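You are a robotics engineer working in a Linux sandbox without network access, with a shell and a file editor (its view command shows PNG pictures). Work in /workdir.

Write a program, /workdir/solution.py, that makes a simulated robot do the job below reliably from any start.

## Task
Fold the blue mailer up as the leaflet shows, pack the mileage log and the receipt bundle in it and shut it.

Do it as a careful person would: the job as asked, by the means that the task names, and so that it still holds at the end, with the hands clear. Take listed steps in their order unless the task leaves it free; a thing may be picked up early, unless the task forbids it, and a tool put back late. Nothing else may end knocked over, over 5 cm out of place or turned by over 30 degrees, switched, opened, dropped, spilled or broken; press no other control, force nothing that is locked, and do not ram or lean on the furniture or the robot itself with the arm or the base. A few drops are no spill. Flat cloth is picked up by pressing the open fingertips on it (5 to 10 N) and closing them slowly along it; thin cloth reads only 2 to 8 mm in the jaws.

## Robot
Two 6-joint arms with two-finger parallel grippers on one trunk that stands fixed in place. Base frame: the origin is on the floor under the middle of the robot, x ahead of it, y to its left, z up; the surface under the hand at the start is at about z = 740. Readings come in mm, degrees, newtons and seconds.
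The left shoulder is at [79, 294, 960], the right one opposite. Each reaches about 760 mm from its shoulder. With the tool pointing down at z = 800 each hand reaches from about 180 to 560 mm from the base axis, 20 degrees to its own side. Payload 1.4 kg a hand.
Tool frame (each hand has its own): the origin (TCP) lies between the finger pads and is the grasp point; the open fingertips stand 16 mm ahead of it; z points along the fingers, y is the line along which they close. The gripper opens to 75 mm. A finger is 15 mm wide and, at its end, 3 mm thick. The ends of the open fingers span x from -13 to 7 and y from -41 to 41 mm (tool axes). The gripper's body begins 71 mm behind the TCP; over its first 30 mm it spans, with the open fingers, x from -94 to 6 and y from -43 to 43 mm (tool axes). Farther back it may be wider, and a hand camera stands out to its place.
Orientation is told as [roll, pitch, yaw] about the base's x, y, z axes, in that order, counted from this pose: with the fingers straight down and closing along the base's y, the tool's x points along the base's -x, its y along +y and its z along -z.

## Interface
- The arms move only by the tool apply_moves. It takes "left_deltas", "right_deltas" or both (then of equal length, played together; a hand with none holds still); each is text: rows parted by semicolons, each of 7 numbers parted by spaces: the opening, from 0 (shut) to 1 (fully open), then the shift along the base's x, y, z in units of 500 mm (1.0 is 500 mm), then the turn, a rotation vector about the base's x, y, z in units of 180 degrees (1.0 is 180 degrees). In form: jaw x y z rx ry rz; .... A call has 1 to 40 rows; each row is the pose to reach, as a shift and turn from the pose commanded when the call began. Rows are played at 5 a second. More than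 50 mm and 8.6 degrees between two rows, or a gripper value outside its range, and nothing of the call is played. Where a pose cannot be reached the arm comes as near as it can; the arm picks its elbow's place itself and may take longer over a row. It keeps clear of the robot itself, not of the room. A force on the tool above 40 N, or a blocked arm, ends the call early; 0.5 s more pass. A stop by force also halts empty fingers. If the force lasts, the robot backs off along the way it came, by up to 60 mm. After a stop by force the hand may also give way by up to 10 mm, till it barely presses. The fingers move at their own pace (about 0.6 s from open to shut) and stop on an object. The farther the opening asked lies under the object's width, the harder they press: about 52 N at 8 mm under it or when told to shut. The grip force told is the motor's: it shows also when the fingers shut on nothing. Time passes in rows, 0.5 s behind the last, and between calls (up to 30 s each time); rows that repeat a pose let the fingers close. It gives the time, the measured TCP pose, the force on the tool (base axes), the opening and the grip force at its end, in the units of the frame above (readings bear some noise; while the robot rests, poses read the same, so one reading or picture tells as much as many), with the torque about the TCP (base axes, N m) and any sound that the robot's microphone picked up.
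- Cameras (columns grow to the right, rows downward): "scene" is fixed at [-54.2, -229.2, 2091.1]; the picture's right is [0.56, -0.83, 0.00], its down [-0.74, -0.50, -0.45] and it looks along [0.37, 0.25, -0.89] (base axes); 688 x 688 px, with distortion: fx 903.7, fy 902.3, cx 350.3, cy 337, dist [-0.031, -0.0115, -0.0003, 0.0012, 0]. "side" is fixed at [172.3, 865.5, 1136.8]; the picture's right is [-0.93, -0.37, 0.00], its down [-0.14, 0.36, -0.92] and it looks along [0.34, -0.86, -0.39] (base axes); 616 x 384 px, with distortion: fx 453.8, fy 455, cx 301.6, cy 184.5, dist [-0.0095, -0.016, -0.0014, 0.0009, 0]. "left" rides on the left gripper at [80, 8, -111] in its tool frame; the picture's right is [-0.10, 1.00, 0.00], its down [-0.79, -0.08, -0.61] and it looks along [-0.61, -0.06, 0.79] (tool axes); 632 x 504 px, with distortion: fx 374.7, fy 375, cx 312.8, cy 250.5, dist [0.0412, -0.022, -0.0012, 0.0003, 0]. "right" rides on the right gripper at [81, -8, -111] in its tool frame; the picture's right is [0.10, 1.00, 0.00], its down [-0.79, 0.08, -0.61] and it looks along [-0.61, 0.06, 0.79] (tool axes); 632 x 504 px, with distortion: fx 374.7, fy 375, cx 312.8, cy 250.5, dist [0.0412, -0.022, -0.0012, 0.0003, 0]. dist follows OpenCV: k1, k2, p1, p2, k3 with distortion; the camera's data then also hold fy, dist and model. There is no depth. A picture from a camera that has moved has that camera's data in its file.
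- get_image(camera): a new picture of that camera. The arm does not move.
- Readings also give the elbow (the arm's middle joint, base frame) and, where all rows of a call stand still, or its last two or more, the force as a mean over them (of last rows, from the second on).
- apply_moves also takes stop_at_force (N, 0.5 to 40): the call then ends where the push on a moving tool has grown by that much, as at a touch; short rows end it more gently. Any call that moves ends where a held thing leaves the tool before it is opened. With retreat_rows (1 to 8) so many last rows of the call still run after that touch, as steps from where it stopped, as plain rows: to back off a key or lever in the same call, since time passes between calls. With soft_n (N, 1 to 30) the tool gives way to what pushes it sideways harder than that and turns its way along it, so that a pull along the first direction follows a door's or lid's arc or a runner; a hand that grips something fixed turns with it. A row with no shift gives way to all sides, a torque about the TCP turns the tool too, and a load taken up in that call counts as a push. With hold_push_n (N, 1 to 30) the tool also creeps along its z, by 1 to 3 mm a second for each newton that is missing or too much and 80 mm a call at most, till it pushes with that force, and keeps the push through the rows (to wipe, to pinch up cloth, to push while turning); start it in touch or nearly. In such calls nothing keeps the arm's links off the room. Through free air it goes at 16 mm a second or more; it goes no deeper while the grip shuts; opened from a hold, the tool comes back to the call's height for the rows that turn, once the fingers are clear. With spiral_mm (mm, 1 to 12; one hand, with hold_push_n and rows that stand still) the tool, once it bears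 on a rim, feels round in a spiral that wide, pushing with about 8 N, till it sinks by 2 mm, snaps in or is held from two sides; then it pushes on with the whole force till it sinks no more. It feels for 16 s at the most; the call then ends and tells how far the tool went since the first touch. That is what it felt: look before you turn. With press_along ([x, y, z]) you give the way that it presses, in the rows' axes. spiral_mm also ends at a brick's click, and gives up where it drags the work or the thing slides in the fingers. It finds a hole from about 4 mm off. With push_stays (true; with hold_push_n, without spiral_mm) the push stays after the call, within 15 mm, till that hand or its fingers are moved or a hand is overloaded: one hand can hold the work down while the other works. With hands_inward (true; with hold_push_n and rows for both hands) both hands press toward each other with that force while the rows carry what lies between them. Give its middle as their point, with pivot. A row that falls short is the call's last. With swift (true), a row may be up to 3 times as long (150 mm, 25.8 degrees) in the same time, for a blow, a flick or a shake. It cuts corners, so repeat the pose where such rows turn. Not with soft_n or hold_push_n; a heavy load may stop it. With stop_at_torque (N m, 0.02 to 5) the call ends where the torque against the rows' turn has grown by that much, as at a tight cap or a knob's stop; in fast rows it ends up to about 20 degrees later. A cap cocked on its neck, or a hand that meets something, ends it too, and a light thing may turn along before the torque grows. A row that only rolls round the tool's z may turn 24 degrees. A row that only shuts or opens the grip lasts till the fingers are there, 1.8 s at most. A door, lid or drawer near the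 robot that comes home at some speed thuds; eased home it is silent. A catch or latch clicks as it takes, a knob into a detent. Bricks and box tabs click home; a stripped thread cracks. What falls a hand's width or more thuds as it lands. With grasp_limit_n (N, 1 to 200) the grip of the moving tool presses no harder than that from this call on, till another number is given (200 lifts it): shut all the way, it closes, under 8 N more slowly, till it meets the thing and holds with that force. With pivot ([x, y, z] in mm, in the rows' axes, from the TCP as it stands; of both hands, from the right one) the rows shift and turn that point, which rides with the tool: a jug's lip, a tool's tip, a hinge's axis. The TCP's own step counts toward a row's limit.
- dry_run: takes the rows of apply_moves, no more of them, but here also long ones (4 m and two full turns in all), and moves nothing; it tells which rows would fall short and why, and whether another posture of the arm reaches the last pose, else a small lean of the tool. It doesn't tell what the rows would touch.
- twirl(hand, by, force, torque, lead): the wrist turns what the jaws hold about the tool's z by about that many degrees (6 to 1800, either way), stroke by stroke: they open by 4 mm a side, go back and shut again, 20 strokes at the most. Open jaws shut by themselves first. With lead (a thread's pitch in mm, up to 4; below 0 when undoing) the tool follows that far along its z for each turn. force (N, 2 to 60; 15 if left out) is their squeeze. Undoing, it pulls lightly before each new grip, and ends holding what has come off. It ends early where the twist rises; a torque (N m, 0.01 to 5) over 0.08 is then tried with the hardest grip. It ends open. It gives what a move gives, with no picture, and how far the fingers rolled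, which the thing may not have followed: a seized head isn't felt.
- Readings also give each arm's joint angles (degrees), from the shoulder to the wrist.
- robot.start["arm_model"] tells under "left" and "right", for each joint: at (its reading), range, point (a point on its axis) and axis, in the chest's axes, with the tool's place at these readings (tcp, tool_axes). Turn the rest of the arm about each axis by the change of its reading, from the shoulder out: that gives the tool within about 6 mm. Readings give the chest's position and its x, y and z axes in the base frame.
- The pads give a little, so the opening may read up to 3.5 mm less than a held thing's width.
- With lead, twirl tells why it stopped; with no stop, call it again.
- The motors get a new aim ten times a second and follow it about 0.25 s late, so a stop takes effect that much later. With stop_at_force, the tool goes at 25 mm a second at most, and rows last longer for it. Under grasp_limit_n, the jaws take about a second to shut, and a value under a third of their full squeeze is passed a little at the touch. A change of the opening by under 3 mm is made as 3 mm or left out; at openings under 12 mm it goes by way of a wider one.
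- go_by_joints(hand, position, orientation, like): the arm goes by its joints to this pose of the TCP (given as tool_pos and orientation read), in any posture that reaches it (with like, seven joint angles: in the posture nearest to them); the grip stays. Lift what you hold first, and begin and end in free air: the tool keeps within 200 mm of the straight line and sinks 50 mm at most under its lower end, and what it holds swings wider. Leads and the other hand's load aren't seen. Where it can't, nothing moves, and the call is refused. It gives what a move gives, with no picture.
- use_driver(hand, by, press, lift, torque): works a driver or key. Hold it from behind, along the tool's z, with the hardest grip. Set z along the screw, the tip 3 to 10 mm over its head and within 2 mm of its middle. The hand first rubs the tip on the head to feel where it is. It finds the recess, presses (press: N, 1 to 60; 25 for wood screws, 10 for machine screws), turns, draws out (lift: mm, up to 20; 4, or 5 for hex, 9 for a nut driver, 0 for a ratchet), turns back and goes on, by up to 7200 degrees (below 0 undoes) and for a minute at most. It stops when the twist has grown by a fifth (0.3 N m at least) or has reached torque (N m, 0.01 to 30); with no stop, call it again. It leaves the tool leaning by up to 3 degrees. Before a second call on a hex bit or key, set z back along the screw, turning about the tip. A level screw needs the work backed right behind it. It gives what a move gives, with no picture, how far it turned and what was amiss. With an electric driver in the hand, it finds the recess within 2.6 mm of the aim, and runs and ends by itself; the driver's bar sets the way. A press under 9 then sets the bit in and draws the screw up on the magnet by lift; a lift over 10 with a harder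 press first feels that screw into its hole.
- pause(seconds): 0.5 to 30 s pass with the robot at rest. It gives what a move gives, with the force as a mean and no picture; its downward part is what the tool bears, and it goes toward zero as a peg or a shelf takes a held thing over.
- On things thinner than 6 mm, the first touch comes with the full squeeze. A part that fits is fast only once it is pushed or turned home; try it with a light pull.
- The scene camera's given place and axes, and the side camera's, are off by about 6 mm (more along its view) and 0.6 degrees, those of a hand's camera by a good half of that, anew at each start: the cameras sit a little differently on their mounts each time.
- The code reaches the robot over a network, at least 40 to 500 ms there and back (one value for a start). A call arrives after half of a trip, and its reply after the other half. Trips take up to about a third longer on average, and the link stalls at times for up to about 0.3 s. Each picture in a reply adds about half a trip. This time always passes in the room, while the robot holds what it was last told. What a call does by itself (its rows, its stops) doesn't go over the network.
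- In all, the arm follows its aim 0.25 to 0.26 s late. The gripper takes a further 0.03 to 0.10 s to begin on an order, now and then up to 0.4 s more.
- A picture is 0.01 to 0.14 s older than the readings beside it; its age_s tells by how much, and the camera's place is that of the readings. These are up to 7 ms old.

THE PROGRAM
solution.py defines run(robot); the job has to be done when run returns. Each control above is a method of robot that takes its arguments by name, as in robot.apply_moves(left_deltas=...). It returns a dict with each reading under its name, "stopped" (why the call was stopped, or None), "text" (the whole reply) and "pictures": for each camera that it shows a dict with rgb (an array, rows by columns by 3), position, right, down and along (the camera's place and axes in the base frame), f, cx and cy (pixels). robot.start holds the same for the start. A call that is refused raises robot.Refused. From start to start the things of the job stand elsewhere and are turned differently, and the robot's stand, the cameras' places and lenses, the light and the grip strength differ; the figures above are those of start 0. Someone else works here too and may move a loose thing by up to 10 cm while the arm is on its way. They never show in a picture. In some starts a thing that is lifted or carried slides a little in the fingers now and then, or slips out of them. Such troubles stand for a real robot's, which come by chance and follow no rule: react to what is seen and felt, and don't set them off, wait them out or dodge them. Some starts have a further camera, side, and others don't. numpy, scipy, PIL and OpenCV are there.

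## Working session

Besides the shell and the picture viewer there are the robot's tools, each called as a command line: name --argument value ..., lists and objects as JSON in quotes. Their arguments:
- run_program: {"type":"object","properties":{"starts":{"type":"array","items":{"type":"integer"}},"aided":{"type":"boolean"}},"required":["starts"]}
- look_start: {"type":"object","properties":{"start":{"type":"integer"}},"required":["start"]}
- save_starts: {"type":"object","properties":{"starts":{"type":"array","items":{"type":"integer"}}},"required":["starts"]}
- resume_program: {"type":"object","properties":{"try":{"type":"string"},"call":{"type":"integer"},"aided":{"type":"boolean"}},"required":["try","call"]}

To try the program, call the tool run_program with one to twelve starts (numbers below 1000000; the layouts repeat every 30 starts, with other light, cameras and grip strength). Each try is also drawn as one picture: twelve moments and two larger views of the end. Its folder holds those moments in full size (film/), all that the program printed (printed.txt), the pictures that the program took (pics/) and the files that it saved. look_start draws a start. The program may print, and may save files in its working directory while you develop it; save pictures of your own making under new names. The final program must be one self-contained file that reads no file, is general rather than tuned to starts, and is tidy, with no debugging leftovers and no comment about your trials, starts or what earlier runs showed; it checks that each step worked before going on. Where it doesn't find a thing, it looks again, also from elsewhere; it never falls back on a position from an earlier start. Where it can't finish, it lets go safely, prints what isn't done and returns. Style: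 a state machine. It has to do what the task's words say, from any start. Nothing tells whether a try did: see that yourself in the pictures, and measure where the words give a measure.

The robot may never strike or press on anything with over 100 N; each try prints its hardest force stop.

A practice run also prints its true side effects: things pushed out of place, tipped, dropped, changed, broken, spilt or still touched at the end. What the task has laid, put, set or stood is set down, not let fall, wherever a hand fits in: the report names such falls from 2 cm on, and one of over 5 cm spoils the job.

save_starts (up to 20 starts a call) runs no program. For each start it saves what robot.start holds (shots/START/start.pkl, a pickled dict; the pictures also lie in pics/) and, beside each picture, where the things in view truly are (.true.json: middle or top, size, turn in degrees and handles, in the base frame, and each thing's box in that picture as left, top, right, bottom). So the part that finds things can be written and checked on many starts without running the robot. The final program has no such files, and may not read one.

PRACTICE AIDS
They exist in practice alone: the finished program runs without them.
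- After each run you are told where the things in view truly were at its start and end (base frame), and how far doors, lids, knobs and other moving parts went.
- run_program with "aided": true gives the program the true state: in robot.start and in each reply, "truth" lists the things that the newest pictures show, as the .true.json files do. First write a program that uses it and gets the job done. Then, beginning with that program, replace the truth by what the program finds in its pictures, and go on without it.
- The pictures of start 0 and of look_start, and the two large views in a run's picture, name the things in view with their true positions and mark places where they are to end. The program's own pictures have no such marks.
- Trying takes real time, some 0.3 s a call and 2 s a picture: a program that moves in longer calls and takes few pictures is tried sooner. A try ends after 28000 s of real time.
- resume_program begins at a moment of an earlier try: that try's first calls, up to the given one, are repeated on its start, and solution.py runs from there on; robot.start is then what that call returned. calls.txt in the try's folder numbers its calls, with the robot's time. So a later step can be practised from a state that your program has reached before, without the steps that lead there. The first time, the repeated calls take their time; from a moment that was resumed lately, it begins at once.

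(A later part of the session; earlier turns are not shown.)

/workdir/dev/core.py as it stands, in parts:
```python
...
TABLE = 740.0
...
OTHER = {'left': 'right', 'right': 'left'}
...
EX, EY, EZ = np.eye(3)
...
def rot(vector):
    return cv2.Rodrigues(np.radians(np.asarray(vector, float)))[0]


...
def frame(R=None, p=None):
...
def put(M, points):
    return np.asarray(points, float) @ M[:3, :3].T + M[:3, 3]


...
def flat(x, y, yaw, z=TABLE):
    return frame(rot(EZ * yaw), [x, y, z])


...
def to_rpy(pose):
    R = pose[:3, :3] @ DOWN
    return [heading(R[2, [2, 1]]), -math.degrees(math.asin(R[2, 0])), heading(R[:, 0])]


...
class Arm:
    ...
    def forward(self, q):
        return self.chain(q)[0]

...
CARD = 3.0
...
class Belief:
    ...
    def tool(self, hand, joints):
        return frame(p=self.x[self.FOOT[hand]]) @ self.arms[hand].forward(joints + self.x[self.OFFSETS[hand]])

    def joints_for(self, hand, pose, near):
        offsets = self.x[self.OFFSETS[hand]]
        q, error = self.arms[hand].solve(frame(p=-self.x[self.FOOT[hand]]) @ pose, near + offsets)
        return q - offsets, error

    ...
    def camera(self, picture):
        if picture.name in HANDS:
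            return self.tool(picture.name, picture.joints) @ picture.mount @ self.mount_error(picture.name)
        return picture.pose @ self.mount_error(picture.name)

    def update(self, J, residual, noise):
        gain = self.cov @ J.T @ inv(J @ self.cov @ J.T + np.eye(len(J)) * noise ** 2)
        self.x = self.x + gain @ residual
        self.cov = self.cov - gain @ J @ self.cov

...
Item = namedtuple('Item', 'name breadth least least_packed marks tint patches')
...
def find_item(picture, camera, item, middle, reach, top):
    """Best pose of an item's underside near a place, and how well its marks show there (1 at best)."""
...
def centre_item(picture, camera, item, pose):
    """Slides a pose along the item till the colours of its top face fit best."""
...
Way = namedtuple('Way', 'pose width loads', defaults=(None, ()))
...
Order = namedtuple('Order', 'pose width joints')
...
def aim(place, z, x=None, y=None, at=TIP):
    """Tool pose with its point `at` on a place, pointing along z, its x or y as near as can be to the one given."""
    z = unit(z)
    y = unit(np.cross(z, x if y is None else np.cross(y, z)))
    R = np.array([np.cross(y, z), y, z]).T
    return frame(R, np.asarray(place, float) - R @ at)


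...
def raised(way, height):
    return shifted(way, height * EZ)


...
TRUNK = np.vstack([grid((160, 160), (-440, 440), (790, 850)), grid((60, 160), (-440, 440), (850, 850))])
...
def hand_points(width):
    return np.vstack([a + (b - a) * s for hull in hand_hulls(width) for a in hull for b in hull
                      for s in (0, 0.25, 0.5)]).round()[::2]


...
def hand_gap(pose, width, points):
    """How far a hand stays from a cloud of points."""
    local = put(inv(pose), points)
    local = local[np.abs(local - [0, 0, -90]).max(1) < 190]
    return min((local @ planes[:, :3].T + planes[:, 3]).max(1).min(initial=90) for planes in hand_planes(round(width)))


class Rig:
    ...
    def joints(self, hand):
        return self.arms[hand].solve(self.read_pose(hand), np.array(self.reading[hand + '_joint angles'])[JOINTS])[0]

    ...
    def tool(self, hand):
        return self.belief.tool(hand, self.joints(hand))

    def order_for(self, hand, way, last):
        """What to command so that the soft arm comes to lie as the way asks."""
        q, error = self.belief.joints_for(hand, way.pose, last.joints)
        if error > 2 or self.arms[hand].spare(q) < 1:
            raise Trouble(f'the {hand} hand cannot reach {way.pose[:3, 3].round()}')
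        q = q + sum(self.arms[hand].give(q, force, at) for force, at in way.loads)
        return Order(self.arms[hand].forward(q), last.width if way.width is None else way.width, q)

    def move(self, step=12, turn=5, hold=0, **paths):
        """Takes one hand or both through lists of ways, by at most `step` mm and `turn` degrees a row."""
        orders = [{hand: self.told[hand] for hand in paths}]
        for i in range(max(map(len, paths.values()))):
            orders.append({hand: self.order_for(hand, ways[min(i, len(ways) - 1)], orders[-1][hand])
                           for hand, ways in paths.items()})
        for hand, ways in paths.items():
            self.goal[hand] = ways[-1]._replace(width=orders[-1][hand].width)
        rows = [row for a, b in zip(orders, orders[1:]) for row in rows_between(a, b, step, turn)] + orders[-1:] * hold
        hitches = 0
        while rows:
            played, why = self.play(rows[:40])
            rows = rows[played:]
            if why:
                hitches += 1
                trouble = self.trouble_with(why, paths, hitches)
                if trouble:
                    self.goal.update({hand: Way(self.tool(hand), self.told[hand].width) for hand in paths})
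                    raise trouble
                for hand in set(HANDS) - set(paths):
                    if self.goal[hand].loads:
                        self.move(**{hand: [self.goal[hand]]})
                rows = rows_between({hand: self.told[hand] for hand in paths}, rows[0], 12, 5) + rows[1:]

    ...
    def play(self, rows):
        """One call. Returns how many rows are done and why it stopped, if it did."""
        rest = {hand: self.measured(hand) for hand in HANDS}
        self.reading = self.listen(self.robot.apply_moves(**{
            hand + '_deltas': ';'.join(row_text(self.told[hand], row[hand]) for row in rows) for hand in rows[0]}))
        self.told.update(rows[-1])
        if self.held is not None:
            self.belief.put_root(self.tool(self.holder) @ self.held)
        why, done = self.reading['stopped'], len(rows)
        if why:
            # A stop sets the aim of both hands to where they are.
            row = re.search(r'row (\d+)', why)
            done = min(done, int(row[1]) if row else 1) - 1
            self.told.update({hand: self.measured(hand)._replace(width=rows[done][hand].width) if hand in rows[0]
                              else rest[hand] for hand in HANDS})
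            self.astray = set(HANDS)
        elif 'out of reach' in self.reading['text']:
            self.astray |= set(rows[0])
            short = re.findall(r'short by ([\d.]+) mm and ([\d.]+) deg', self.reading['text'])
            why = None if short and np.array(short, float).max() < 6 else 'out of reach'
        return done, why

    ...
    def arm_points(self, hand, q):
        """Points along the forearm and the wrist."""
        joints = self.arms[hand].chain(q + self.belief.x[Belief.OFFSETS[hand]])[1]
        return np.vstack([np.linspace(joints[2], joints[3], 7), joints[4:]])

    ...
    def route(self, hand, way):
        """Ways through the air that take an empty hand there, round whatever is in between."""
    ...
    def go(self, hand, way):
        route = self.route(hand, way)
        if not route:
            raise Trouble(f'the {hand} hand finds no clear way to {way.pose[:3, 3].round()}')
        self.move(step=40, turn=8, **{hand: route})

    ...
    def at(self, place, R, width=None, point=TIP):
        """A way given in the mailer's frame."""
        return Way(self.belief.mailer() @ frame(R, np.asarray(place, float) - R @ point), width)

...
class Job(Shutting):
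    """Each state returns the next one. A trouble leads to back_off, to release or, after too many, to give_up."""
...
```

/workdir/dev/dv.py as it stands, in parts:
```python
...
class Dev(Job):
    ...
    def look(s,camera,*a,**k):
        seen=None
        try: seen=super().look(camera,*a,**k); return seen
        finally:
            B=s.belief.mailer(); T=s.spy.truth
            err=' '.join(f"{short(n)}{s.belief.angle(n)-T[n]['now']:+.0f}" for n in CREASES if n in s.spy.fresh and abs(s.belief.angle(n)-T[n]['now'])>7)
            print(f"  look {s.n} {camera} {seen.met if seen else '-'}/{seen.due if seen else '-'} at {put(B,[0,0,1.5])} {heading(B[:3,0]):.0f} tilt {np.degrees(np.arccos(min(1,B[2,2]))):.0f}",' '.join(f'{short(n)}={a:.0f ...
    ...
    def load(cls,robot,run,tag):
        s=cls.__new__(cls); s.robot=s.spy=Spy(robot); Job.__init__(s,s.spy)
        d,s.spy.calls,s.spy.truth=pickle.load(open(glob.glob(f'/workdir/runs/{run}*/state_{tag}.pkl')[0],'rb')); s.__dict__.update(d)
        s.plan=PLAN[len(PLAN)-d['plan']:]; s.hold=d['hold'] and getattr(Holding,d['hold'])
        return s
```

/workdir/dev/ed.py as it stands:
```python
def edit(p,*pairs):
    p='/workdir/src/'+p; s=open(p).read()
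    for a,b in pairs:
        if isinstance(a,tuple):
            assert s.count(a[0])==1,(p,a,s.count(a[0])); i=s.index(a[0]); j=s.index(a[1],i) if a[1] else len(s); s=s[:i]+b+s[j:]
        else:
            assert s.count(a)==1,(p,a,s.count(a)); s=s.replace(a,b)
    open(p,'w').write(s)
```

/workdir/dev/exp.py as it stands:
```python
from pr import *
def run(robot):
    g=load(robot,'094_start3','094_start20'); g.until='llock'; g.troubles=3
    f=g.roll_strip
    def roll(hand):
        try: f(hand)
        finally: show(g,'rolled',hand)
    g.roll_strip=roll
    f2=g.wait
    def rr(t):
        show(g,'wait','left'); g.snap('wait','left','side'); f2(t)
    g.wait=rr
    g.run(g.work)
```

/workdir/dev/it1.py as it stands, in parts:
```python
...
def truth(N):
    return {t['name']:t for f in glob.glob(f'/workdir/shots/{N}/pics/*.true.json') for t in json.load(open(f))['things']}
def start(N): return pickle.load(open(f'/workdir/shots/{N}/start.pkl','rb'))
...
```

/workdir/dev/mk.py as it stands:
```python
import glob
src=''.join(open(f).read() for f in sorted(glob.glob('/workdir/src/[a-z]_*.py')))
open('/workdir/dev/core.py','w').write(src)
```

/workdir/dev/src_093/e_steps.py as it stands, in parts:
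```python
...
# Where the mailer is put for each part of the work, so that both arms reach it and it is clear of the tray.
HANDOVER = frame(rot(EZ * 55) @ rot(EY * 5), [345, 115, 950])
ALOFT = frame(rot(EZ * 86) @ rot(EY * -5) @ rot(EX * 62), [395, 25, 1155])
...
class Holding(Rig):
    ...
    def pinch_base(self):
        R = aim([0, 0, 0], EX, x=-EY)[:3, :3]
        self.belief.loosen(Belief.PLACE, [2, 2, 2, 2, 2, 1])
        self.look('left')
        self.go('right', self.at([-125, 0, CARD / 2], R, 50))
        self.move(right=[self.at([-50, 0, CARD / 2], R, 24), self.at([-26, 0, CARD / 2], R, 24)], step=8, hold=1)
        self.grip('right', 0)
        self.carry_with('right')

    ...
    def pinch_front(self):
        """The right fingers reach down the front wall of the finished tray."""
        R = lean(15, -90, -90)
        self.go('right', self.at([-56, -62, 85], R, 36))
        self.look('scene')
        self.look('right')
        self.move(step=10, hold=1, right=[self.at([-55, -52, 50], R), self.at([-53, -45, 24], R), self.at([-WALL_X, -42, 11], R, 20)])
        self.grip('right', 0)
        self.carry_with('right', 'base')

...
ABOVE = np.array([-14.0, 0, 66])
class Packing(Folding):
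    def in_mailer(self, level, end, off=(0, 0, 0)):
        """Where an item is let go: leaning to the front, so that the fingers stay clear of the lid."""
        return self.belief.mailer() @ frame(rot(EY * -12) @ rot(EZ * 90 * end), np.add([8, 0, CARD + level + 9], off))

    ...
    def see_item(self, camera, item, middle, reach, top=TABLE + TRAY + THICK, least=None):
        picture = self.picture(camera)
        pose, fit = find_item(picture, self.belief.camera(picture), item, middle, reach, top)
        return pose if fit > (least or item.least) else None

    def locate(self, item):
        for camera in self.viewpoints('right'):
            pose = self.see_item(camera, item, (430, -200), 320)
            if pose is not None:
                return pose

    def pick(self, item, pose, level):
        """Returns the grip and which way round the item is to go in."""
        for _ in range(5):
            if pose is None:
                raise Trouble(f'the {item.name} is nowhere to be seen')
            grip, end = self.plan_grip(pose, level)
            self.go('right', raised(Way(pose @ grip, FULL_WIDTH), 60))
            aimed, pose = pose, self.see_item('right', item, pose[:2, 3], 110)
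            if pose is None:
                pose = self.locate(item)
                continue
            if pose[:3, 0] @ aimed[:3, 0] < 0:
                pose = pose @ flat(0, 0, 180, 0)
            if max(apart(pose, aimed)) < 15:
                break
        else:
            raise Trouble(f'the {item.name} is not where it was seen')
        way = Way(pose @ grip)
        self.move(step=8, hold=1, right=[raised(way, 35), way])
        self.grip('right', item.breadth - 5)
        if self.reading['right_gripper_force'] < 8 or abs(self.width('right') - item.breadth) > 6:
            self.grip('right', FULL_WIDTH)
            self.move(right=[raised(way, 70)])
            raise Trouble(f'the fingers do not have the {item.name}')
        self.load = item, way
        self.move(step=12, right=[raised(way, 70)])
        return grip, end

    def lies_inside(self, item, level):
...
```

```bash
cd /workdir; printf 'from dv import *\ndef run(robot):\n    Dev(robot).run()\n' > dev/exp.py; grep -v '^CP\|^  flat\|^  seat' runs/094_start2/log.txt | tail -32 | cut -c1-260; echo; grep -n -B3 -A6 'no clear' runs/094_start1/log.txt | cut -c1-240 | head -50
```

```text
[rears] t=395 box [365, 250, 741] -22 tilt 0 fw=90 bw=88 l=-2 lfe=90 lbe=90 low=90 lwt=92 liw=88 rfe=95 rbe=89
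  look 40 scene 128/131 at [361.3 189.4 829.4] -8 tilt 20 fw=90 bw=86 lfe=90 lbe=90 low=89 lwt=93 liw=87 rfe=92 rbe=84 | TRUE box [364, 186, 829] -9 tilt 18 fw=90 bw=88 l=-2 lfe=89 lbe=89 low=90 lwt=92 liw=88 rfe=95 rbe=89 
  look 41 right 84/103 at [361.4 190.  827.8] -8 tilt 19 fw=90 bw=86 lfe=90 lbe=90 low=89 lwt=93 liw=87 rfe=92 rbe=84 | TRUE box [364, 186, 828] -9 tilt 18 fw=90 bw=88 l=-2 lfe=89 lbe=89 low=90 lwt=92 liw=88 
  grip raise_strip right w=2.5 F=50.6
  grip press_down left w=8.7 F=50.8
  look 42 right 130/165 at [366.6 151.6 741.5] -0 tilt 0 fw=90 bw=87 lfe=90 lbe=90 low=91 lwt=93 liw=87 rfe=92 rbe=84 row=40 | TRUE box [367, 148, 742] -1 tilt 0 fw=90 bw=88 lfe=90 lbe=90 low=90 lwt=91 liw=90 rfe=95 rwt=1 riw=1 
[rraise] t=424 box [367, 148, 742] -1 tilt 0 fw=90 bw=88 lfe=90 lbe=90 low=90 lwt=91 liw=90 rfe=95 rwt=1 riw=1
   >> 454.9 ['stopped in row 3 (right hand): LEFT']
   >> 455.4 ['stopped in row 1 (right hand): LEFT']
   >> 461.9 ['heard: click']
[rlock] t=473 box [368, 148, 742] -1 tilt 0 fw=90 lfe=90 lbe=90 low=90 lwt=92 liw=89 rfe=89 rbe=89 row=90 rwt=95 riw=84
  look 45 scene 120/179 at [342.5 135.4 741.5] -3 tilt 0 fw=91 bw=88 lfe=90 lbe=90 low=91 lwt=93 liw=87 rfe=90 rbe=90 row=90 rwt=93 riw=87 | TRUE box [344, 130, 742] -4 tilt 0 fw=90 bw=89 l=-1 lfe=89 lbe=89 low=90 lwt=90 liw=89 rwt=95 
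   >> 507.1 ['right hand out of reach, approached as far as the arm can: row 4 (row 4: joint 6 at its end (1 is at the shoulder); short by 11.0 mm and 5.0 degrees)']
!! log work work>work>pack>move call 219 snap 49
[TROUBLE] t=507 box [344, 130, 742] -4 tilt 0 fw=90 bw=89 l=-1 low=90 lwt=90 row=90 rwt=95 riw=84
Trouble in trying to pack the mileage log: a move was cut short: out of reach
!! log back_off back_off>withdraw>put_back>move>order_for call 224 snap 53
[TROUBLE] t=509 box [344, 130, 742] -4 tilt 0 fw=90 bw=89 l=-1 low=90 lwt=90 row=90 rwt=95 riw=84
Trouble in trying to pack the mileage log: the right hand cannot reach [ 456. -363.  863.]
   >> 513.1 ['right hand out of reach, approached as far as the arm can: row 1 (row 1: joint 6 at its end (1 is at the shoulder); short by 11.0 mm and 7.0 degrees)']
!! log search search>search>park>go>move call 232 snap 58
[TROUBLE] t=513 box [344, 130, 742] -4 tilt 0 fw=90 bw=89 l=-1 low=90 lwt=90 row=90 rwt=95 riw=84
Trouble in trying to pack the mileage log: a move was cut short: out of reach
   >> 517.1 ['right hand out of reach, approached as far as the arm can: row 1 (row 1: joint 6 at its end (1 is at the shoulder); short by 9.0 mm and 4.0 degrees)']
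!! log search search>search>park>go>move call 240 snap 63
[TROUBLE] t=517 box [344, 130, 742] -4 tilt 0 fw=90 bw=89 l=-1 low=90 lwt=90 row=90 rwt=95 riw=84
Trouble in trying to pack the mileage log: a move was cut short: out of reach
   >> 521.1 ['right hand out of reach, approached as far as the arm can: row 1 (row 1: joint 6 at its end (1 is at the shoulder); short by 8.0 mm and 4.0 degrees)']
!! log search search>search>park>go>move call 248 snap 68
[TROUBLE] t=521 box [344, 130, 742] -4 tilt 0 fw=90 bw=89 l=-1 low=90 lwt=90 row=90 rwt=95 riw=84
Trouble in trying to pack the mileage log: a move was cut short: out of reach
Not done: pack the mileage log, pack the receipt bundle, fold the right wing, fold the tuck flap, fold the left wing, shut the lid

5-!! bw take_hold take_hold>hold_base>pinch_base>go call 31 snap 12
6-[TROUBLE] t=66 box [346, 117, 947] 55 tilt 5 
7-CP trouble35 call 35 t 65.5
8:Trouble in trying to fold up the back wall: the right hand finds no clear way to [261.   2. 952.]
9-CP search_bw_48 call 48 t 87.9
10-  look 17 scene 226/233 at [333.8 144.  741.5] 62 tilt 0  | TRUE box [334, 142, 742] 62 tilt 0 lfe=1 lbe=1 llw=1 low=6 rbe=1 
11-  look 18 left 47/72 at [333.7 143.8 741.5] 62 tilt 0  | TRUE box [334, 142, 742] 62 tilt 0 lfe=1 lbe=1 llw=1 low=6 rbe=1 
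12-  look 19 left 27/44 at [347.2 119.9 937. ] 55 tilt 4  | TRUE box [347, 117, 946] 55 tilt 4 lfe=1 lbe=1 llw=1 low=6 rbe=1 
13-!! bw take_hold take_hold>hold_base>pinch_base>go call 59 snap 20
14-[TROUBLE] t=112 box [347, 117, 946] 55 tilt 4 lfe=1 lbe=1 llw=1 low=6 rbe=1
15-CP trouble63 call 63 t 112.5
16:Trouble in trying to fold up the back wall: the right hand finds no clear way to [265.   5. 933.]
17-CP search_bw_74 call 74 t 131.9
18-  look 25 scene 229/240 at [339.4 140.3 741.5] 57 tilt 0  | TRUE box [340, 138, 742] 57 tilt 0 lfe=1 lbe=1 llw=1 low=8 rbe=1 | ERR low-8
19-  look 26 left 43/69 at [339.4 140.1 741.5] 57 tilt 0  | TRUE box [340, 138, 742] 57 tilt 0 lfe=1 lbe=1 llw=1 low=8 rbe=1 | ERR low-8
20-  look 27 left 17/36 at [344.1 117.6 948.5] 54 tilt 4  | TRUE box [345, 118, 947] 55 tilt 4 lfe=1 lbe=1 llw=1 low=8 rbe=1 | ERR low-8
21-  grip pinch_base right w=2.2 F=52.4
22-CP pre_bw call 91 t 174.5
```

```bash
cd /workdir; cat dev/fake.py; cat dev/allfake.sh; python3 - <<'E'
import pickle
s=pickle.load(open('/workdir/shots/2/start.pkl','rb'))
print(s['arm_model']['right']['range'])
E
```

```text
"""kinematic dry run of exp.run: python3 fake.py [start]"""
import dv,os,sys,core,numpy as np,pickle,time
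from core import *
import clear
N=int(sys.argv[1]) if len(sys.argv)>1 else 27
class Fake:
    class Refused(Exception): pass
    def pause(s,**k): return s.start
    go_by_joints=pause
    start=pickle.load(open(f'/workdir/shots/{N}/start.pkl','rb'))
import json
TR={t['name']:t for f in __import__('glob').glob(f'/workdir/shots/{N}/pics/*.true.json') for t in json.load(open(f))['things']}
import inspect
def STEP(): return [f.function for f in inspect.stack(0) if f.filename.endswith('core.py') and f.function not in ('move','go','grip','carry','go_any','play','relax','pinch')][0]
def STEP0(): return sys._getframe(2).f_code.co_name
MARG={}
def play(s,rows):
    for h in rows[0]:
        prev=s.told[h].pose; part=[r[h] for r in rows]
        for pose,w,q in part:
            d=apart(prev,pose); prev=pose
            if d[0]>49 or d[1]>8.5: print('BIG ROW',d)
            if clear.margin(h,q)<2: print('LIMIT',STEP(),h,np.argmin(np.minimum(q-s.arms[h].limits[:,0],s.arms[h].limits[:,1]-q)))
            k=(s.tag(),STEP(),h[0]); L=s.arms[h].limits; m=np.minimum(q-L[:,0],L[:,1]-q); o=MARG.get(k,(99,0,999)); MARG[k]=(*min(o[:2],(m.min(),m.argmin())),min(o[2],q[2]))
            if hand_gap(pose,w,TRUNK)<20: print('TRUNK',STEP(),h,round(hand_gap(pose,w,TRUNK)/4)*4)
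            X=put(pose,hand_points(round(w)))
            if h==s.holder and s.held is not None:
                C=put(pose@s.held@inv(unfolded(s.belief.angles())[s.belief.root]),card_points(s.belief.angles())); X=np.vstack([X,C])
                if clear.beamgap(C)<14: print('CARD-BEAM',STEP(),round(clear.beamgap(C)))
            X=X[X[:,1]>-40]
            if len(X) and len(s.room):
                d=(s.room[:,0].min()+.65*(X[:,2]-TABLE)-X[:,0]).min()*.84
                if d<5: print('LEAFLET',STEP(),h,round(d/5)*5)
        if os.environ.get('VERB') and STEP() in os.environ['VERB'].split(','):
            for pose,w,q in part[::2]+part[-1:]: print('    ',STEP(),h[0],q.round().astype(int),clear.show('',inv(s.belief.mailer())@s.belief.tool(h,q),w,s.belief.angles(),8))
        s.told[h]=part[-1]
    if s.held is not None: s.belief.put_root(s.tool(s.holder)@s.held)
    s.reading['t']+=len(part)*.2+.8; return len(rows),None
def rep(s,tag,*a,**k):
    B=inv(s.belief.mailer()); o=f'{tag} t={s.reading["t"]:.0f}'
    for h in HANDS:
        w=s.goal[h]
        if norm((B@w.pose)[:3,3])<260: o+=f"  {h[0].upper()} {put(B@w.pose,TIP)} q{s.told[h].joints.round().astype(int)}"+clear.show('',B@w.pose,w.width,s.belief.angles(),5)
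    print(o,'gap %.0f'%clear.handgap(*s.told['left'][:2],*s.told['right'][:2]))
D=dv.Dev; D.play=play; D.snap=D.say=rep; D.peek=D.save=D.trust=lambda *a,**k:None; D.picture=lambda *a,**k:None
D.look=lambda *a,**k:Sighting(100,100)
D.tool=lambda s,h:s.goal[h].pose if hasattr(s,'goal') else s.read_pose(h); D.joints=lambda s,h:s.told[h].joints if hasattr(s,'told') else Rig.joints(s,h)
def wd(s,h):
    if not hasattr(s,'told'): return 75
    if STEP0() in('pinch','flatten_wall'): return 9
    return 0 if STEP0()=='take_by_slot' else max(2.,s.told[h].width)
D.width=wd
D.tip_on_mailer=lambda s,h,point=TIP:put(inv(s.belief.mailer())@s.tool(h),point)-[0,0,3*(abs(put(inv(s.belief.mailer())@s.tool(h),TIP)[1])>74)]
Belief.fit=lambda *a,**k:Sighting(100,100); Belief.after=lambda s,*a:(s,Sighting(100,100)); Belief.see_fingertips=lambda *a:None; Belief.camera=lambda *a:None
m=TR['blue mailer']; core.find_outline=lambda *a:flat(*m['centre'][:2],m['yaw']+90)
Fake.start['right_gripper_force']=30
D.see_item=lambda s,c,it,*a,**k:flat(*TR[it.name]['centre'][:2],TR[it.name]['yaw'],744)
_seat=D.seat_tab
def seat(s,h): _seat(s,h); s.clicks+=1
D.seat_tab=seat
core.find_lid=lambda *a:90; Belief.camera=lambda *a:np.eye(4)
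dv.FAKE=True
exec(os.environ.get('PRE',''),core.__dict__)
t=time.time(); D(Fake()).run(); print('cpu',round(time.time()-t,1))

if os.environ.get('MARG'): print(' | '.join(f'{k[0]} {k[1]} {k[2]} m{v[0]:.0f}(j{v[1]}) e{v[2]:.0f}' for k,v in MARG.items() if k[0] in os.environ['MARG'].split(',') and (v[0]<12 or v[2]<55) and k[1]!='park'))
#!/bin/bash
one(){ echo "$1: $(python3 fake.py $1 2>&1 | grep -v '^  \|^Traceback\|^cpu\| t=[0-9]' | uniq | tail -${T:-8} | cut -c1-130 | tr '\n' '|')"; }
export -f one; echo ${@:-$(seq 0 29)} | tr ' ' '\n' | xargs -P2 -I{} bash -c 'one {}' | sort -n
[[-148.0, 173.0], [-88.0, 118.0], [0.0, 0.0], [2.0, 175.0], [-88.0, 88.0], [2.0, 178.0], [-118.0, 118.0]]
```

```bash
cd /workdir/dev; cat > q1.py <<'E'
from dv import *
import glob
class R:
    class Refused(Exception): pass
def offline(run,tag,start):
    r=R(); r.start=pickle.load(open(f'/workdir/shots/{start}/start.pkl','rb'))
    return Dev.load(r,run,tag)
E
ls ../runs/094_start2/ | grep state; python3 - <<'E'
from q1 import *
g=offline('094_start2','trouble223',2)
print(g.reading['right_joint angles'],g.told['right'].joints,g.joints('right'))
print(g.load[1].pose, to_rpy(g.load[1].pose))
print(g.reading['text'])
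E
grep -n '' ../runs/094_start2/calls.txt | sed -n 212,222p | cut -c1-420
```

```text
state_pre_bw.pkl
state_pre_fw.pkl
state_pre_lears.pkl
state_pre_llock.pkl
state_pre_log.pkl
state_pre_lraise.pkl
state_pre_rbw.pkl
state_pre_rears.pkl
state_pre_rlock.pkl
state_pre_rraise.pkl
state_search_bw.pkl
state_trouble223.pkl
state_trouble228.pkl
state_trouble236.pkl
state_trouble244.pkl
state_trouble252.pkl
212:212 497.2 s apply_moves
213:213 497.4 s get_image
214:214 498.9 s apply_moves
215:215 499.0 s get_image
216:216 501.9 s apply_moves
217:217 503.8 s apply_moves
218:218 505.6 s apply_moves
219:219 507.1 s apply_moves
220:220 507.2 s get_image
221:221 507.4 s get_image
222:222 507.6 s get_imageTraceback (most recent call last):
  File "<stdin>", line 2, in <module>
  File "/workdir/dev/q1.py", line 7, in offline
    return Dev.load(r,run,tag)
           ~~~~~~~~^^^^^^^^^^^
  File "/workdir/dev/dv.py", line 82, in load
    d,s.spy.calls,s.spy.truth=pickle.load(open(glob.glob(f'/workdir/runs/{run}*/state_{tag}.pkl')[0],'rb')); s.__dict__.update(d)
                              ~~~~~~~~~~~^^^^^^^^^^^^^^^^^^^^^^^^^^^^^^^^^^^^^^^^^^^^^^^^^^^^^^^^^^^^^^^^^^
TypeError: Item.__new__() missing 2 required positional arguments: 'tint' and 'patches'
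```

```bash
cd /workdir/dev; python3 - <<'E'
import core
core.Item.__new__.__defaults__=(None,None)
from q1 import *
g=offline('094_start2','trouble223',2)
print(g.reading['right_joint angles'],g.told['right'].joints,g.joints('right'))
print(g.load[1].pose, to_rpy(g.load[1].pose))
print(g.reading['text'])
print(g.belief.x[15:21])
way=g.load[1]
for h in (0,35,70): print(g.belief.joints_for('right',raised(way,h).pose,g.told['right'].joints))
E
```

```text
[-10.5, 38.1, 0.0, 87.8, 63.7, 101.5, 117.6] [ 44.4  17.2 120.1  26.3  88.2 -42.8] [-10.5  38.1  87.7  63.8 101.4 117.6]
[[   0.4    0.9   -0.1  472.2]
 [   0.9   -0.4   -0.2 -390.6]
 [  -0.3    0.    -1.   762.7]
 [   0.     0.     0.     1. ]] [0.0, -14.999999999999998, -112.00000000000003]
t: 507.1
left_tool_pos: [279.4, 430.2, 949.6]
left_orientation: [-1.5, -1.9, 32.7]
left_ft_force: [-0.4, -1.0, 0.6]
left_torque: [0.04, -0.02, 0.01]
left_width: 29.7
left_gripper_force: 0.1
left_joint angles: [-31.8, 4.5, 0.0, 106.6, 67.0, 88.5, 0.9]
left_elbow: [94.9, 321.1, 1222.9]
right_tool_pos: [450.4, -367.0, 828.1]
right_orientation: [-3.4, -14.5, -126.7]
right_ft_force: [1.9, -1.2, -0.3]
right_torque: [-0.07, 0.0, 0.01]
right_width: 51.2
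right_gripper_force: 45.7
right_joint angles: [-10.5, 38.1, 0.0, 87.8, 63.7, 101.5, 117.6]
right_elbow: [240.0, -333.1, 1167.9]
right hand out of reach, approached as far as the arm can: row 4 (row 4: joint 6 at its end (1 is at the shoulder); short by 11.0 mm and 5.0 degrees)
right joints allow a turn about the tool's z of: [0.0, -240.0]
chest position: [0.1, -0.1, 960.0]
chest axes: [[1.0, 0.0, 0.0], [0.0, 1.0, 0.0], [0.0, 0.0, 1.0]]
[ 1.2 -0.1  1.3 -3.9  0.7  0.3]
(array([-13.3,  48.1,  86.5,  50.7, 104. , 100. ]), np.float64(0.00011866214502113176))
(array([-13.3,  44.3,  84.6,  56.5, 104. , 100. ]), np.float64(0.0001264480431582311))
(array([-13.3,  41.1,  81.6,  62.7, 104. , 100. ]), np.float64(0.00018188666858511959))
```

```bash
cd /workdir; grep -h 'out of reach' runs/*/log.txt runs/*/printed.txt | grep '>>' | cut -c1-250 | sed -E 's/approached as far as the arm can//; s/\(1 is at the shoulder\)//' | awk 'NR%3==0' | head -30
```

```text
   >> 798.3 ["left hand out of reach, : row 1 (row 1: the arm would meet the robot's body; short by 3.0 mm and 2.0 degrees)"]
   >> 513.1 ['right hand out of reach, : row 1 (row 1: joint 6 at its end ; short by 11.0 mm and 7.0 degrees)']
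   >> 49.3 ['left hand out of reach, : row 10 (row 10: the arm would meet the other arm; sh']
   >> 13.4 ['left hand out of reach, : row 14 (row 14: joint 6 at its end (1 is at the shou']
```

```bash
cd /workdir; grep -H 'out of reach' runs/*/log.txt runs/*/printed.txt | grep '>>' | cut -c1-290 | sed -E 's/approached as far as the arm can//; s/\(1 is at the shoulder\)//' | head -30; grep -n '' runs/094_start2/calls.txt | sed -n 228,250p | cut -c1-420
```

```text
runs/028_start27/log.txt:   >> 84.4 ['left hand out of reach, : row 1 (row 1: the arm would meet the other arm; short by 8.0 mm and 2.0 degrees)']
runs/073_start27/log.txt:   >> 397.9 ["left hand out of reach, : row 3 (row 3: the arm would meet the robot's body; short by 4.0 mm and 1.0 degrees)"]
runs/091_start13/log.txt:   >> 798.3 ["left hand out of reach, : row 1 (row 1: the arm would meet the robot's body; short by 3.0 mm and 2.0 degrees)"]
runs/092_start23/log.txt:   >> 516.4 ["right hand out of reach, : row 1 (row 1: the arm can't take that pose from this posture; short by 0.0 mm and 3.0 degre"]
runs/094_start2/log.txt:   >> 507.1 ['right hand out of reach, : row 4 (row 4: joint 6 at its end ; short by 11.0 mm and 5.0 degrees)']
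runs/094_start2/log.txt:   >> 513.1 ['right hand out of reach, : row 1 (row 1: joint 6 at its end ; short by 11.0 mm and 7.0 degrees)']
runs/094_start2/log.txt:   >> 517.1 ['right hand out of reach, : row 1 (row 1: joint 6 at its end ; short by 9.0 mm and 4.0 degrees)']
runs/094_start2/log.txt:   >> 521.1 ['right hand out of reach, : row 1 (row 1: joint 6 at its end ; short by 8.0 mm and 4.0 degrees)']
runs/010_start22/printed.txt:   >> 49.3 ['left hand out of reach, : row 10 (row 10: the arm would meet the other arm; sh']
runs/011_start22/printed.txt:   >> 55.5 ['left hand out of reach, : row 9 (row 9: the arm would meet the other arm; shor']
runs/014_start22/printed.txt:   >> 7.5 ['left hand out of reach, : row 6 (row 6: the arm would meet the other arm; shor']
runs/014_start22/printed.txt:   >> 13.4 ['left hand out of reach, : row 14 (row 14: joint 6 at its end (1 is at the shou']
runs/018_start27/printed.txt:   >> 133.0 ["left hand out of reach, : row 7 (row 7: the arm would meet the robot's body; short by 9.0 mm and 0.0 degrees)"]
228:228 509.8 s get_image
229:229 510.7 s apply_moves
230:230 510.9 s get_image
231:231 512.0 s apply_moves
232:232 513.1 s apply_moves
233:233 513.3 s get_image
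234:234 513.5 s get_image
235:235 513.7 s get_image
236:236 513.9 s get_image
237:237 514.8 s apply_moves
238:238 515.0 s get_image
239:239 516.2 s apply_moves
240:240 517.1 s apply_moves
241:241 517.3 s get_image
242:242 517.5 s get_image
243:243 517.7 s get_image
244:244 517.9 s get_image
245:245 518.8 s apply_moves
246:246 519.0 s get_image
247:247 520.2 s apply_moves
248:248 521.1 s apply_moves
249:249 521.3 s get_image
250:250 521.5 s get_image
```

```bash
cd /workdir/dev; python3 - <<'E'
from ed import edit
edit('d_rig.py',("""            orders.append({hand: self.order_for(hand, ways[min(i, len(ways) - 1)], orders[-1][hand])
                           for hand, ways in paths.items()})
""","""            last = orders[-1]
            order = {hand: self.order_for(hand, ways[min(i, len(ways) - 1)], last[hand]) for hand, ways in paths.items()}
            if max(np.abs(order[hand].joints - last[hand].joints).max() for hand in paths) > 90:
                orders.append({hand: self.halfway(hand, last[hand], order[hand]) for hand in paths})
            orders.append(order)
"""),
("""    def move(self, step=12""","""    def halfway(self, hand, a, b):
        \"\"\"Midway between two orders, turned the way round that the wrist allows.\"\"\"
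        q = (a.joints + b.joints) / 2
        return Order(frame(self.arms[hand].forward(q)[:3, :3], (a.pose[:3, 3] + b.pose[:3, 3]) / 2), (a.width + b.width) / 2, q)

    def move(self, step=12"""),
("""            self.astray |= set(rows[0])
            short = re.findall(r'short by ([\\d.]+) mm and ([\\d.]+) deg', self.reading['text'])
            why = None if short and np.array(short, float).max() < 6 else 'out of reach'
""","""            # A row that falls short is the call's last.
            short = re.findall(r'row (\\d+):.*short by ([\\d.]+) mm and ([\\d.]+) deg', self.reading['text'])
            done, *miss = np.array(short or [(done, 99, 99)], float).max(0).astype(int)
            self.told.update({hand: order._replace(joints=self.joints(hand)) for hand, order in rows[done - 1].items()})
            self.astray |= set(rows[0])
            why = None if max(miss) < 6 else 'out of reach'
"""))
E
python3 mk.py; python3 - <<'E'
import core
core.Item.__new__.__defaults__=(None,None)
from q1 import *
for tag in('trouble35','trouble63'):
    g=offline('094_start1',tag,1)
    R = aim([0, 0, 0], EX, x=-EY)[:3, :3]
    way=g.at([-125, 0, CARD / 2], R, 50)
    print(g.goal['right'].pose[:3,3], g.told['right'].joints, g.belief.joints_for('right',way.pose,g.told['right'].joints), g.belief.x[15:24])
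    f=g.route_gap
    def rg(hand, route, width, things):
        self=g; other = OTHER[hand]
        beside = put(self.tool(other), hand_points(round(self.told[other].width)))
        other_arm, gaps = self.arm_points(other, self.told[other].joints), []
        for q in route:
            pose, arm = self.belief.tool(hand, q), self.arm_points(hand, q)
            gaps.append((hand_gap(pose, width, things), hand_gap(self.arms[hand].forward(q), width, TRUNK) - 16,
                            hand_gap(pose, width, beside) - 14, hand_gap(pose, width, other_arm) - 55,
                            put(pose, hand_points(round(width)))[:, 2].min() - TABLE,
                            cdist(arm, things).min() - 45, cdist(arm, beside).min() - 55, cdist(arm, other_arm).min() - 100))
        r=f(hand,route,width,things); print(round(r),np.min(gaps,0),np.array(gaps[-1])); return r
    g.route_gap=rg
    print(len(g.route('right',way)))
E
```

```text
[ 270. -430.  950.] [-32.1   5.6 103.6  71.1  88.3  -6.1] (array([ 70. ,  15.1, 167. , -86.5, 104.3, -92.7]), np.float64(13.323582319560622)) [ 0.3 -1.1  2.3 -1.5  1.6  4.3  0.2  0.8 -4.1]
0
[ 270. -430.  950.] [-32.    5.5 103.6  71.1  88.4  -5.9] (array([ 69. ,  31.2, 171.3, -86.5, 103. , -90.9]), np.float64(144.04587521138265)) [ 0.3 -1.1  2.3 -1.5  1.5  4.3  0.4  0.7 -4.1]
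0
```

```bash
cd /workdir/dev; MARG=bw,fw,lears,lraise,rbw,llock,rears,rraise,rlock,log,bundle,rwing,tuck,lwing,shut python3 fake.py 1 | tail -1 | tr '|' '\n'; VERB=pinch_base python3 fake.py 1 | grep pinch_base | tail -12
```

```text
bw begin l m8(j3) e96 
 bw begin r m11(j3) e84 
 bw calibrate r m20(j3) e52 
 bw pinch_base r m6(j2) e108 
 bw fold_back_wall l m9(j4) e109 
 lears fold_ear l m8(j5) e108 
 bundle pack r m11(j3) e24 
 tuck push_round r m16(j3) e47 
 tuck push_flap r m30(j3) e54
     pinch_base r [ 69   6 169 -79 104 -89] : 
     pinch_base r [ 69   7 167 -79 104 -89] : 
     pinch_base r [ 68  10 164 -78 103 -89] : 
     pinch_base r [ 67  12 160 -77 102 -89] : 
     pinch_base r [ 66  15 157 -77 101 -89] : 
     pinch_base r [ 66  17 154 -76 101 -89] : 
     pinch_base r [ 65  20 150 -75 100 -89] : 
     pinch_base r [ 64  22 147 -74  99 -89] : fw=-3b lfe=-1b
     pinch_base r [ 64  22 147 -74  99 -89] : fw=-3b lfe=-1b
     pinch_base r [ 64  22 147 -74  99 -89] : b=-2f fw=-3b lfe=-2f
     pinch_base r [ 64  22 147 -74  99 -89] : b=-2f fw=-3b lfe=-2f
     pinch_base r [ 64  22 147 -74  99 -89] : b=-2f fw=-3b lfe=-2f
```

```bash
cd /workdir/dev; for h in "55,345,115" "55,365,130" "50,365,125" "48,375,120" "45,380,110" "50,380,130"; do IFS=, read a x y <<<"$h"; echo "== $h"; PRE="HANDOVER=frame(rot(EZ*$a)@rot(EY*5),[$x,$y,950]); PLAN[:]=PLAN[:1]" VERB=pinch_base,lift_blank,leave_slot MARG=bw python3 fake.py 1 | awk '/pinch_base r \[/{n++; a[n]=$0} /lift_blank l/{l=$0} /leave_slot l/{m=$0} /^bw /{z=$0} /LEAF|TRUNK|BEAM|Trouble/{print} END{print a[n-11]; print a[n]; print l; print m; print z}' | uniq | cut -c1-170; done
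```

```text
== 55,345,115
LEAFLET lift_blank left 0
LEAFLET lift_blank left 5
     pinch_base r [ 69   6 169 -79 104 -89] : 
     pinch_base r [ 64  22 147 -74  99 -89] : b=-2f fw=-3b lfe=-2f
     lift_blank l [ 14   4 107  75  76  68] : 
     leave_slot l [  7 -11 115  69  70  66] : 
bw begin l m8(j3) e96 | bw begin r m11(j3) e84 | bw calibrate r m20(j3) e52 | bw pinch_base r m6(j2) e108 | bw fold_back_wall l m9(j4) e109
== 55,365,130
LEAFLET lift_blank left 0
LEAFLET lift_blank left 5
     pinch_base r [ 66   9 164 -78 101 -89] : 
     pinch_base r [ 62  25 141 -71  97 -89] : b=-2f fw=-3b lfe=-2f
bw begin l m8(j3) e96 | bw begin r m11(j3) e84 | bw calibrate r m20(j3) e52 | bw lift_blank l m12(j3) e99 | bw pinch_base r m10(j3) e108 | bw fold_back_wall l m9(j4) e109
     leave_slot l [  3  -7 111  69  69  61] : 
bw begin l m8(j3) e96 | bw begin r m11(j3) e84 | bw calibrate r m20(j3) e52 | bw lift_blank l m12(j3) e99 | bw pinch_base r m10(j3) e108 | bw fold_back_wall l m9(j4) e109
== 50,365,125
LEAFLET lift_blank left 0
LEAFLET lift_blank left 5
     pinch_base r [ 71  10 162 -77 111 -88] : 
     pinch_base r [ 65  25 140 -70 105 -89] : b=-2f fw=-3b lfe=-2f
bw begin l m8(j3) e96 | bw begin r m11(j3) e84 | bw calibrate r m20(j3) e52 | bw lift_blank l m10(j3) e99 | bw pinch_base r m11(j3) e108 | bw fold_back_wall l m9(j4) e109
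     leave_slot l [  3  -3 108  71  69  56] : 
bw begin l m8(j3) e96 | bw begin r m11(j3) e84 | bw calibrate r m20(j3) e52 | bw lift_blank l m10(j3) e99 | bw pinch_base r m11(j3) e108 | bw fold_back_wall l m9(j4) e109
== 48,375,120
LEAFLET lift_blank left 0
LEAFLET lift_blank left 5
     pinch_base r [ 71  11 161 -77 113 -88] : 
     pinch_base r [ 64  26 140 -70 106 -89] : b=-2f fw=-3b lfe=-2f
bw begin l m8(j3) e96 | bw begin r m11(j3) e84 | bw calibrate r m20(j3) e52 | bw lift_blank l m9(j3) e96 | bw pinch_base r m11(j3) e108 | bw fold_back_wall l m9(j4) e109
     leave_slot l [  4   0 104  72  69  55] : 
bw begin l m8(j3) e96 | bw begin r m11(j3) e84 | bw calibrate r m20(j3) e52 | bw lift_blank l m9(j3) e96 | bw pinch_base r m11(j3) e108 | bw fold_back_wall l m9(j4) e109
== 45,380,110
LEAFLET lift_blank left 0
LEAFLET lift_blank left 5
     pinch_base r [ 72  11 161 -76 117 -87] : 
     pinch_base r [ 64  26 140 -70 109 -88] : b=-2f fw=-3b lfe=-2f
bw begin l m8(j3) e96 | bw begin r m11(j3) e84 | bw calibrate r m20(j3) e52 | bw lift_blank l m8(j3) e92 | bw pinch_base r m1(j2) e109 | bw leave_slot l m12(j3) e95 | bw 
== 50,380,130
LEAFLET lift_blank left 0
LEAFLET lift_blank left 5
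     pinch_base r [ 68  12 160 -76 108 -88] : 
     pinch_base r [ 63  27 138 -69 103 -89] : b=-2f fw=-3b lfe=-2f
bw begin l m8(j3) e96 | bw begin r m11(j3) e84 | bw calibrate r m20(j3) e52 | bw lift_blank l m10(j3) e96 | bw pinch_base r m12(j3) e108 | bw fold_back_wall l m9(j4) e109
     leave_slot l [  2   0 105  71  69  55] : 
bw begin l m8(j3) e96 | bw begin r m11(j3) e84 | bw calibrate r m20(j3) e52 | bw lift_blank l m10(j3) e96 | bw pinch_base r m12(j3) e108 | bw fold_back_wall l m9(j4) e109
```

```bash
cd /workdir/dev; for st in 1 27 2; do for h in "55,365,130,5" "55,365,130,10" "55,365,130,14"; do IFS=, read a x y t <<<"$h"; echo "== $st $h"; PRE="HANDOVER=frame(rot(EZ*$a)@rot(EY*$t),[$x,$y,950]); PLAN[:]=PLAN[:1]" MARG=bw python3 fake.py $st | grep -v '^cpu\|^The\| t=' | uniq | cut -c1-230 | sed 's/bw begin[^|]*|//g'; done; done
```

```text
== 1 55,365,130,5
LEAFLET lift_blank left 0
LEAFLET lift_blank left 5
  bw calibrate r m20(j3) e52 | bw lift_blank l m12(j3) e99 | bw pinch_base r m10(j3) e108 | bw fold_back_wall l m9(j4) e109
== 1 55,365,130,10
LEAFLET lift_blank left 0
LEAFLET lift_blank left 5
  bw calibrate r m20(j3) e52 | bw lift_blank l m11(j3) e99 | bw pinch_base r m3(j2) e108 | bw fold_back_wall l m9(j4) e109
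== 1 55,365,130,14
LEAFLET lift_blank left 0
LEAFLET lift_blank left 5
  bw calibrate r m20(j3) e52 | bw lift_blank l m9(j3) e99 | bw fold_back_wall l m9(j4) e109
== 27 55,365,130,5
LEAFLET lift_blank left -5
LEAFLET lift_blank left 0
LEAFLET lift_blank left 5
 bw lift_blank l m12(j3) e85 | bw pinch_base r m10(j3) e108 | bw fold_back_wall l m9(j4) e109
== 27 55,365,130,10
LEAFLET lift_blank left -5
LEAFLET lift_blank left 0
LEAFLET lift_blank left 5
 bw lift_blank l m11(j3) e85 | bw pinch_base r m3(j2) e108 | bw fold_back_wall l m9(j4) e109
== 27 55,365,130,14
LEAFLET lift_blank left -5
LEAFLET lift_blank left 0
LEAFLET lift_blank left 5
 bw lift_blank l m9(j3) e85 | bw fold_back_wall l m9(j4) e109
== 2 55,365,130,5
LEAFLET lift_blank left 0
LEAFLET lift_blank left 5
  bw calibrate r m11(j3) e50 | bw lift_blank l m10(j3) e100 | bw pinch_base r m10(j3) e108 | bw fold_back_wall l m9(j4) e109
== 2 55,365,130,10
LEAFLET lift_blank left 0
LEAFLET lift_blank left 5
  bw calibrate r m11(j3) e50 | bw lift_blank l m9(j3) e100 | bw pinch_base r m3(j2) e108 | bw fold_back_wall l m9(j4) e109
== 2 55,365,130,14
LEAFLET lift_blank left 0
LEAFLET lift_blank left 5
  bw calibrate r m11(j3) e50 | bw lift_blank l m7(j3) e100 | bw leave_slot l m11(j3) e104 | bw fold_back_wall l m9(j4) e109
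```

```bash
cd /workdir/dev; python3 - <<'E'
from ed import edit
edit('e_steps.py',
("HANDOVER = frame(rot(EZ * 55) @ rot(EY * 5), [345, 115, 950])","HANDOVER = frame(rot(EZ * 55) @ rot(EY * 6), [365, 130, 950])"),
("self.go('right', self.at([-125, 0, CARD / 2], R, 50))","self.go('right', self.at([-120, 0, CARD / 2], R, 50))"),
("""        picture = self.picture(camera)
        pose, fit = find_item(picture, self.belief.camera(picture), item, middle, reach, top)
        return pose if fit > (least or item.least) else None
""","""        picture = self.picture(camera)
        eye = self.belief.camera(picture)
        pose, fit = find_item(picture, eye, item, middle, reach, top)
        return centre_item(picture, eye, item, pose) if fit > (least or item.least) else None

    def seen_grip(self, item, grip):
        \"\"\"The grip as the hand's camera shows it, for the item may have slid.\"\"\"
        picture, tool = self.picture('right'), self.tool('right')
        return inv(centre_item(picture, self.belief.camera(picture), item, tool @ inv(grip))) @ tool
"""),
("""        self.load = item, way
        self.move(step=12, right=[raised(way, 70)])
""","""        self.load = item, way
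        grip = frame(p=(inv(pose) @ (self.tool('right') - way.pose))[:3, 3] * [1, 0, 1]) @ grip
        self.move(step=12, right=[raised(way, 70)])
"""),
("""        self.look('right')
        self.move(step=6, hold=1, right=[Way(self.in_mailer(level, end) @ grip)])
""","""        self.look('right')
        grip = self.seen_grip(item, grip)
        self.move(step=6, hold=1, right=[Way(self.in_mailer(0, end, ABOVE) @ grip), Way(self.in_mailer(level, end) @ grip)])
"""))
E
cat >> dv.py <<'E'
def _truth_pose(s,item):
    t=s.spy.truth.get(item.name); return t and np.array(t['centre'],float)
def _see_item(s,camera,item,*a,**k):
    pose=Job.see_item(s,camera,item,*a,**k); c=_truth_pose(s,item)
    if c is not None: print(f'  item {s.n} {camera} {item.name[:7]}',None if pose is None else put(inv(pose),c)-[0,0,8],'' if item.name in s.spy.fresh else 'stale', 'in box',put(inv(flat(*s.spy.truth['blue mailer']['centre'][:2],s.spy.truth['blue mailer']['yaw']+90)),c) if c[1]>20 else '')
    return pose
def _seen_grip(s,item,grip):
    new=Job.seen_grip(s,item,grip); c=_truth_pose(s,item)
    if c is not None: print(f'  held {s.n} {item.name[:7]} moved',(new-grip)[:3,3],'truth in new frame',put(new@inv(s.tool('right')),c)-[0,0,8],'' if item.name in s.spy.fresh else 'stale')
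    return new
Dev.see_item=_see_item; Dev.seen_grip=_seen_grip
E
sed -i "s/^_seat=D.seat_tab/D.seen_grip=lambda s,it,g:g\n_seat=D.seat_tab/" fake.py; python3 mk.py; T=3 ./allfake.sh 1 2 8 17 27; for r in 2 8 1 4; do grep '^CP pre_log' ../runs/094_start$r/log.txt; done
```

```text
1: LEAFLET press_down right -10|LEAFLET press_down right -15|The mailer is folded, packed and shut.|
2: LEAFLET press_down right -5|LEAFLET press_down right -10|The mailer is folded, packed and shut.|
8: LEAFLET press_down right -30|LEAFLET press_down right -35|The mailer is folded, packed and shut.|
17: LEAFLET press_down right -5|LEAFLET press_down right -10|The mailer is folded, packed and shut.|
27: LEAFLET lift_blank left 0|LEAFLET lift_blank left 5|The mailer is folded, packed and shut.|
CP pre_log call 210 t 490.9
CP pre_log call 206 t 513.2
CP pre_log call 253 t 561.1
CP pre_log call 207 t 474.7
```

```bash
cd /workdir/dev; cat > exp.py <<'E'
from pr import *
def run(robot):
    g=load(robot,'094_start2','094_start8')
    g.run(g.work)
E
```

```text
(no output)
```

resume_program --try "094_start2" --call 210 --aided true

```text
start 2: the program ran to its end; ended at 491 s after 0 calls; force stops 0; side effects: none; picture: runs/102_start2/film.png
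truly, at the start (base frame, mm): blue mailer middle [271.0, 93.0, 741.0], turned -75.0 degrees; mileage log middle [469.0, -384.0, 752.0], turned -115.0 degrees; blue mailer inside top [275.0, 94.0, 743.0], turned -75.0 degrees; receipt bundle middle [381.0, -336.0, 752.0], turned -124.0 degrees; blue mailer front wall middle [200.0, 74.0, 741.0], turned to 0.0 degrees (shut 90.0, open 0.0); blue mailer right outer wall middle [301.0, -14.0, 741.0], turned to -0.0 degrees (shut 90.0, open 0.0); blue mailer back wall middle [343.0, 112.0, 741.0], turned to -0.0 degrees (shut 90.0, open 0.0); blue mailer right front ear middle [228.0, -23.0, 741.0], turned to -0.0 degrees (shut 90.0, open 0.0); blue mailer right back ear middle [368.0, 15.0, 741.0], turned to 0.0 degrees (shut 90.0, open 0.0); blue mailer right wall top middle [309.0, -44.0, 741.0], turned to -0.0 degrees (shut 90.0, open 0.0); blue mailer right inner wall middle [316.0, -73.0, 741.0], turned to -0.0 degrees (shut 90.0, open 0.0); blue mailer left outer wall middle [242.0, 200.0, 741.0], turned to -0.0 degrees (shut 90.0, open 0.0); blue mailer left front ear middle [175.0, 170.0, 741.0], turned to -0.0 degrees (shut 90.0, open 0.0); blue mailer left back ear middle [315.0, 208.0, 741.0], turned to 0.0 degrees (shut 90.0, open 0.0); blue mailer lid middle [413.0, 131.0, 741.0], turned to -0.0 degrees (shut 90.0, open 0.0); blue mailer right lid wing middle [437.0, 43.0, 741.0], turned to 0.0 degrees (shut 90.0, open 0.0)
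truly, at the end (base frame, mm): blue mailer middle [344.0, 130.0, 742.0], turned -94.0 degrees; mileage log middle [469.0, -384.0, 752.0], turned -115.0 degrees; blue mailer inside top [348.0, 130.0, 743.0], turned -94.0 degrees; receipt bundle middle [381.0, -336.0, 752.0], turned -124.0 degrees; blue mailer left lid wing middle [400.0, 218.0, 841.0], turned to -0.5 degrees (shut 90.0, open 0.0); records tray middle [425.0, -360.0, 745.0], turned -119.0 degrees; blue mailer left wall top middle [350.0, 210.0, 796.0], turned to 90.5 degrees (shut 90.0, open 0.0); blue mailer left outer wall middle [351.0, 213.0, 769.0], turned to 89.5 degrees (shut 90.0, open 0.0); blue mailer left inner wall middle [350.0, 206.0, 770.0], turned to 88.7 degrees (shut 90.0, open 0.0); blue mailer left back ear middle [377.0, 208.0, 768.0], turned to 89.4 degrees (shut 90.0, open 0.0); blue mailer tuck flap middle [395.0, 126.0, 910.0], turned to -0.0 degrees (shut 90.0, open 0.0); blue mailer lid middle [393.0, 126.0, 841.0], turned to -1.3 degrees (shut 90.0, open 0.0); blue mailer front wall middle [298.0, 134.0, 769.0], turned to 89.9 degrees (shut 90.0, open 0.0); blue mailer back wall middle [391.0, 127.0, 769.0], turned to 89.3 degrees (shut 90.0, open 0.0); blue mailer right wall top middle [338.0, 50.0, 796.0], turned to 94.9 degrees (shut 90.0, open 0.0); blue mailer right front ear middle [312.0, 52.0, 767.0], turned to 89.4 degrees (shut 90.0, open 0.0)
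truly, parts that move: blue mailer front wall turns from 90 (shut) to 0 (open) degrees: 0 at the start, 0 to 105 on the way, 89.9 at the end; blue mailer right outer wall turns from 90 (shut) to 0 (open) degrees: -0 at the start, -0.3 to 90.4 on the way, 89.5 at the end; blue mailer back wall turns from 90 (shut) to 0 (open) degrees: -0 at the start, -0.3 to 154.2 on the way, 89.3 at the end; blue mailer right front ear turns from 90 (shut) to 0 (open) degrees: -0 at the start, -0 to 162 on the way, 89.4 at the end; blue mailer right back ear turns from 90 (shut) to 0 (open) degrees: 0 at the start, -60.2 to 152.2 on the way, 89.4 at the end; blue mailer right wall top turns from 90 (shut) to 0 (open) degrees: -0 at the start, -0 to 99.2 on the way, 94.9 at the end; blue mailer right inner wall turns from 90 (shut) to 0 (open) degrees: -0 at the start, -0.2 to 110.8 on the way, 84.4 at the end; blue mailer left outer wall turns from 90 (shut) to 0 (open) degrees: -0 at the start, -3.3 to 90.5 on the way, 89.5 at the end
```

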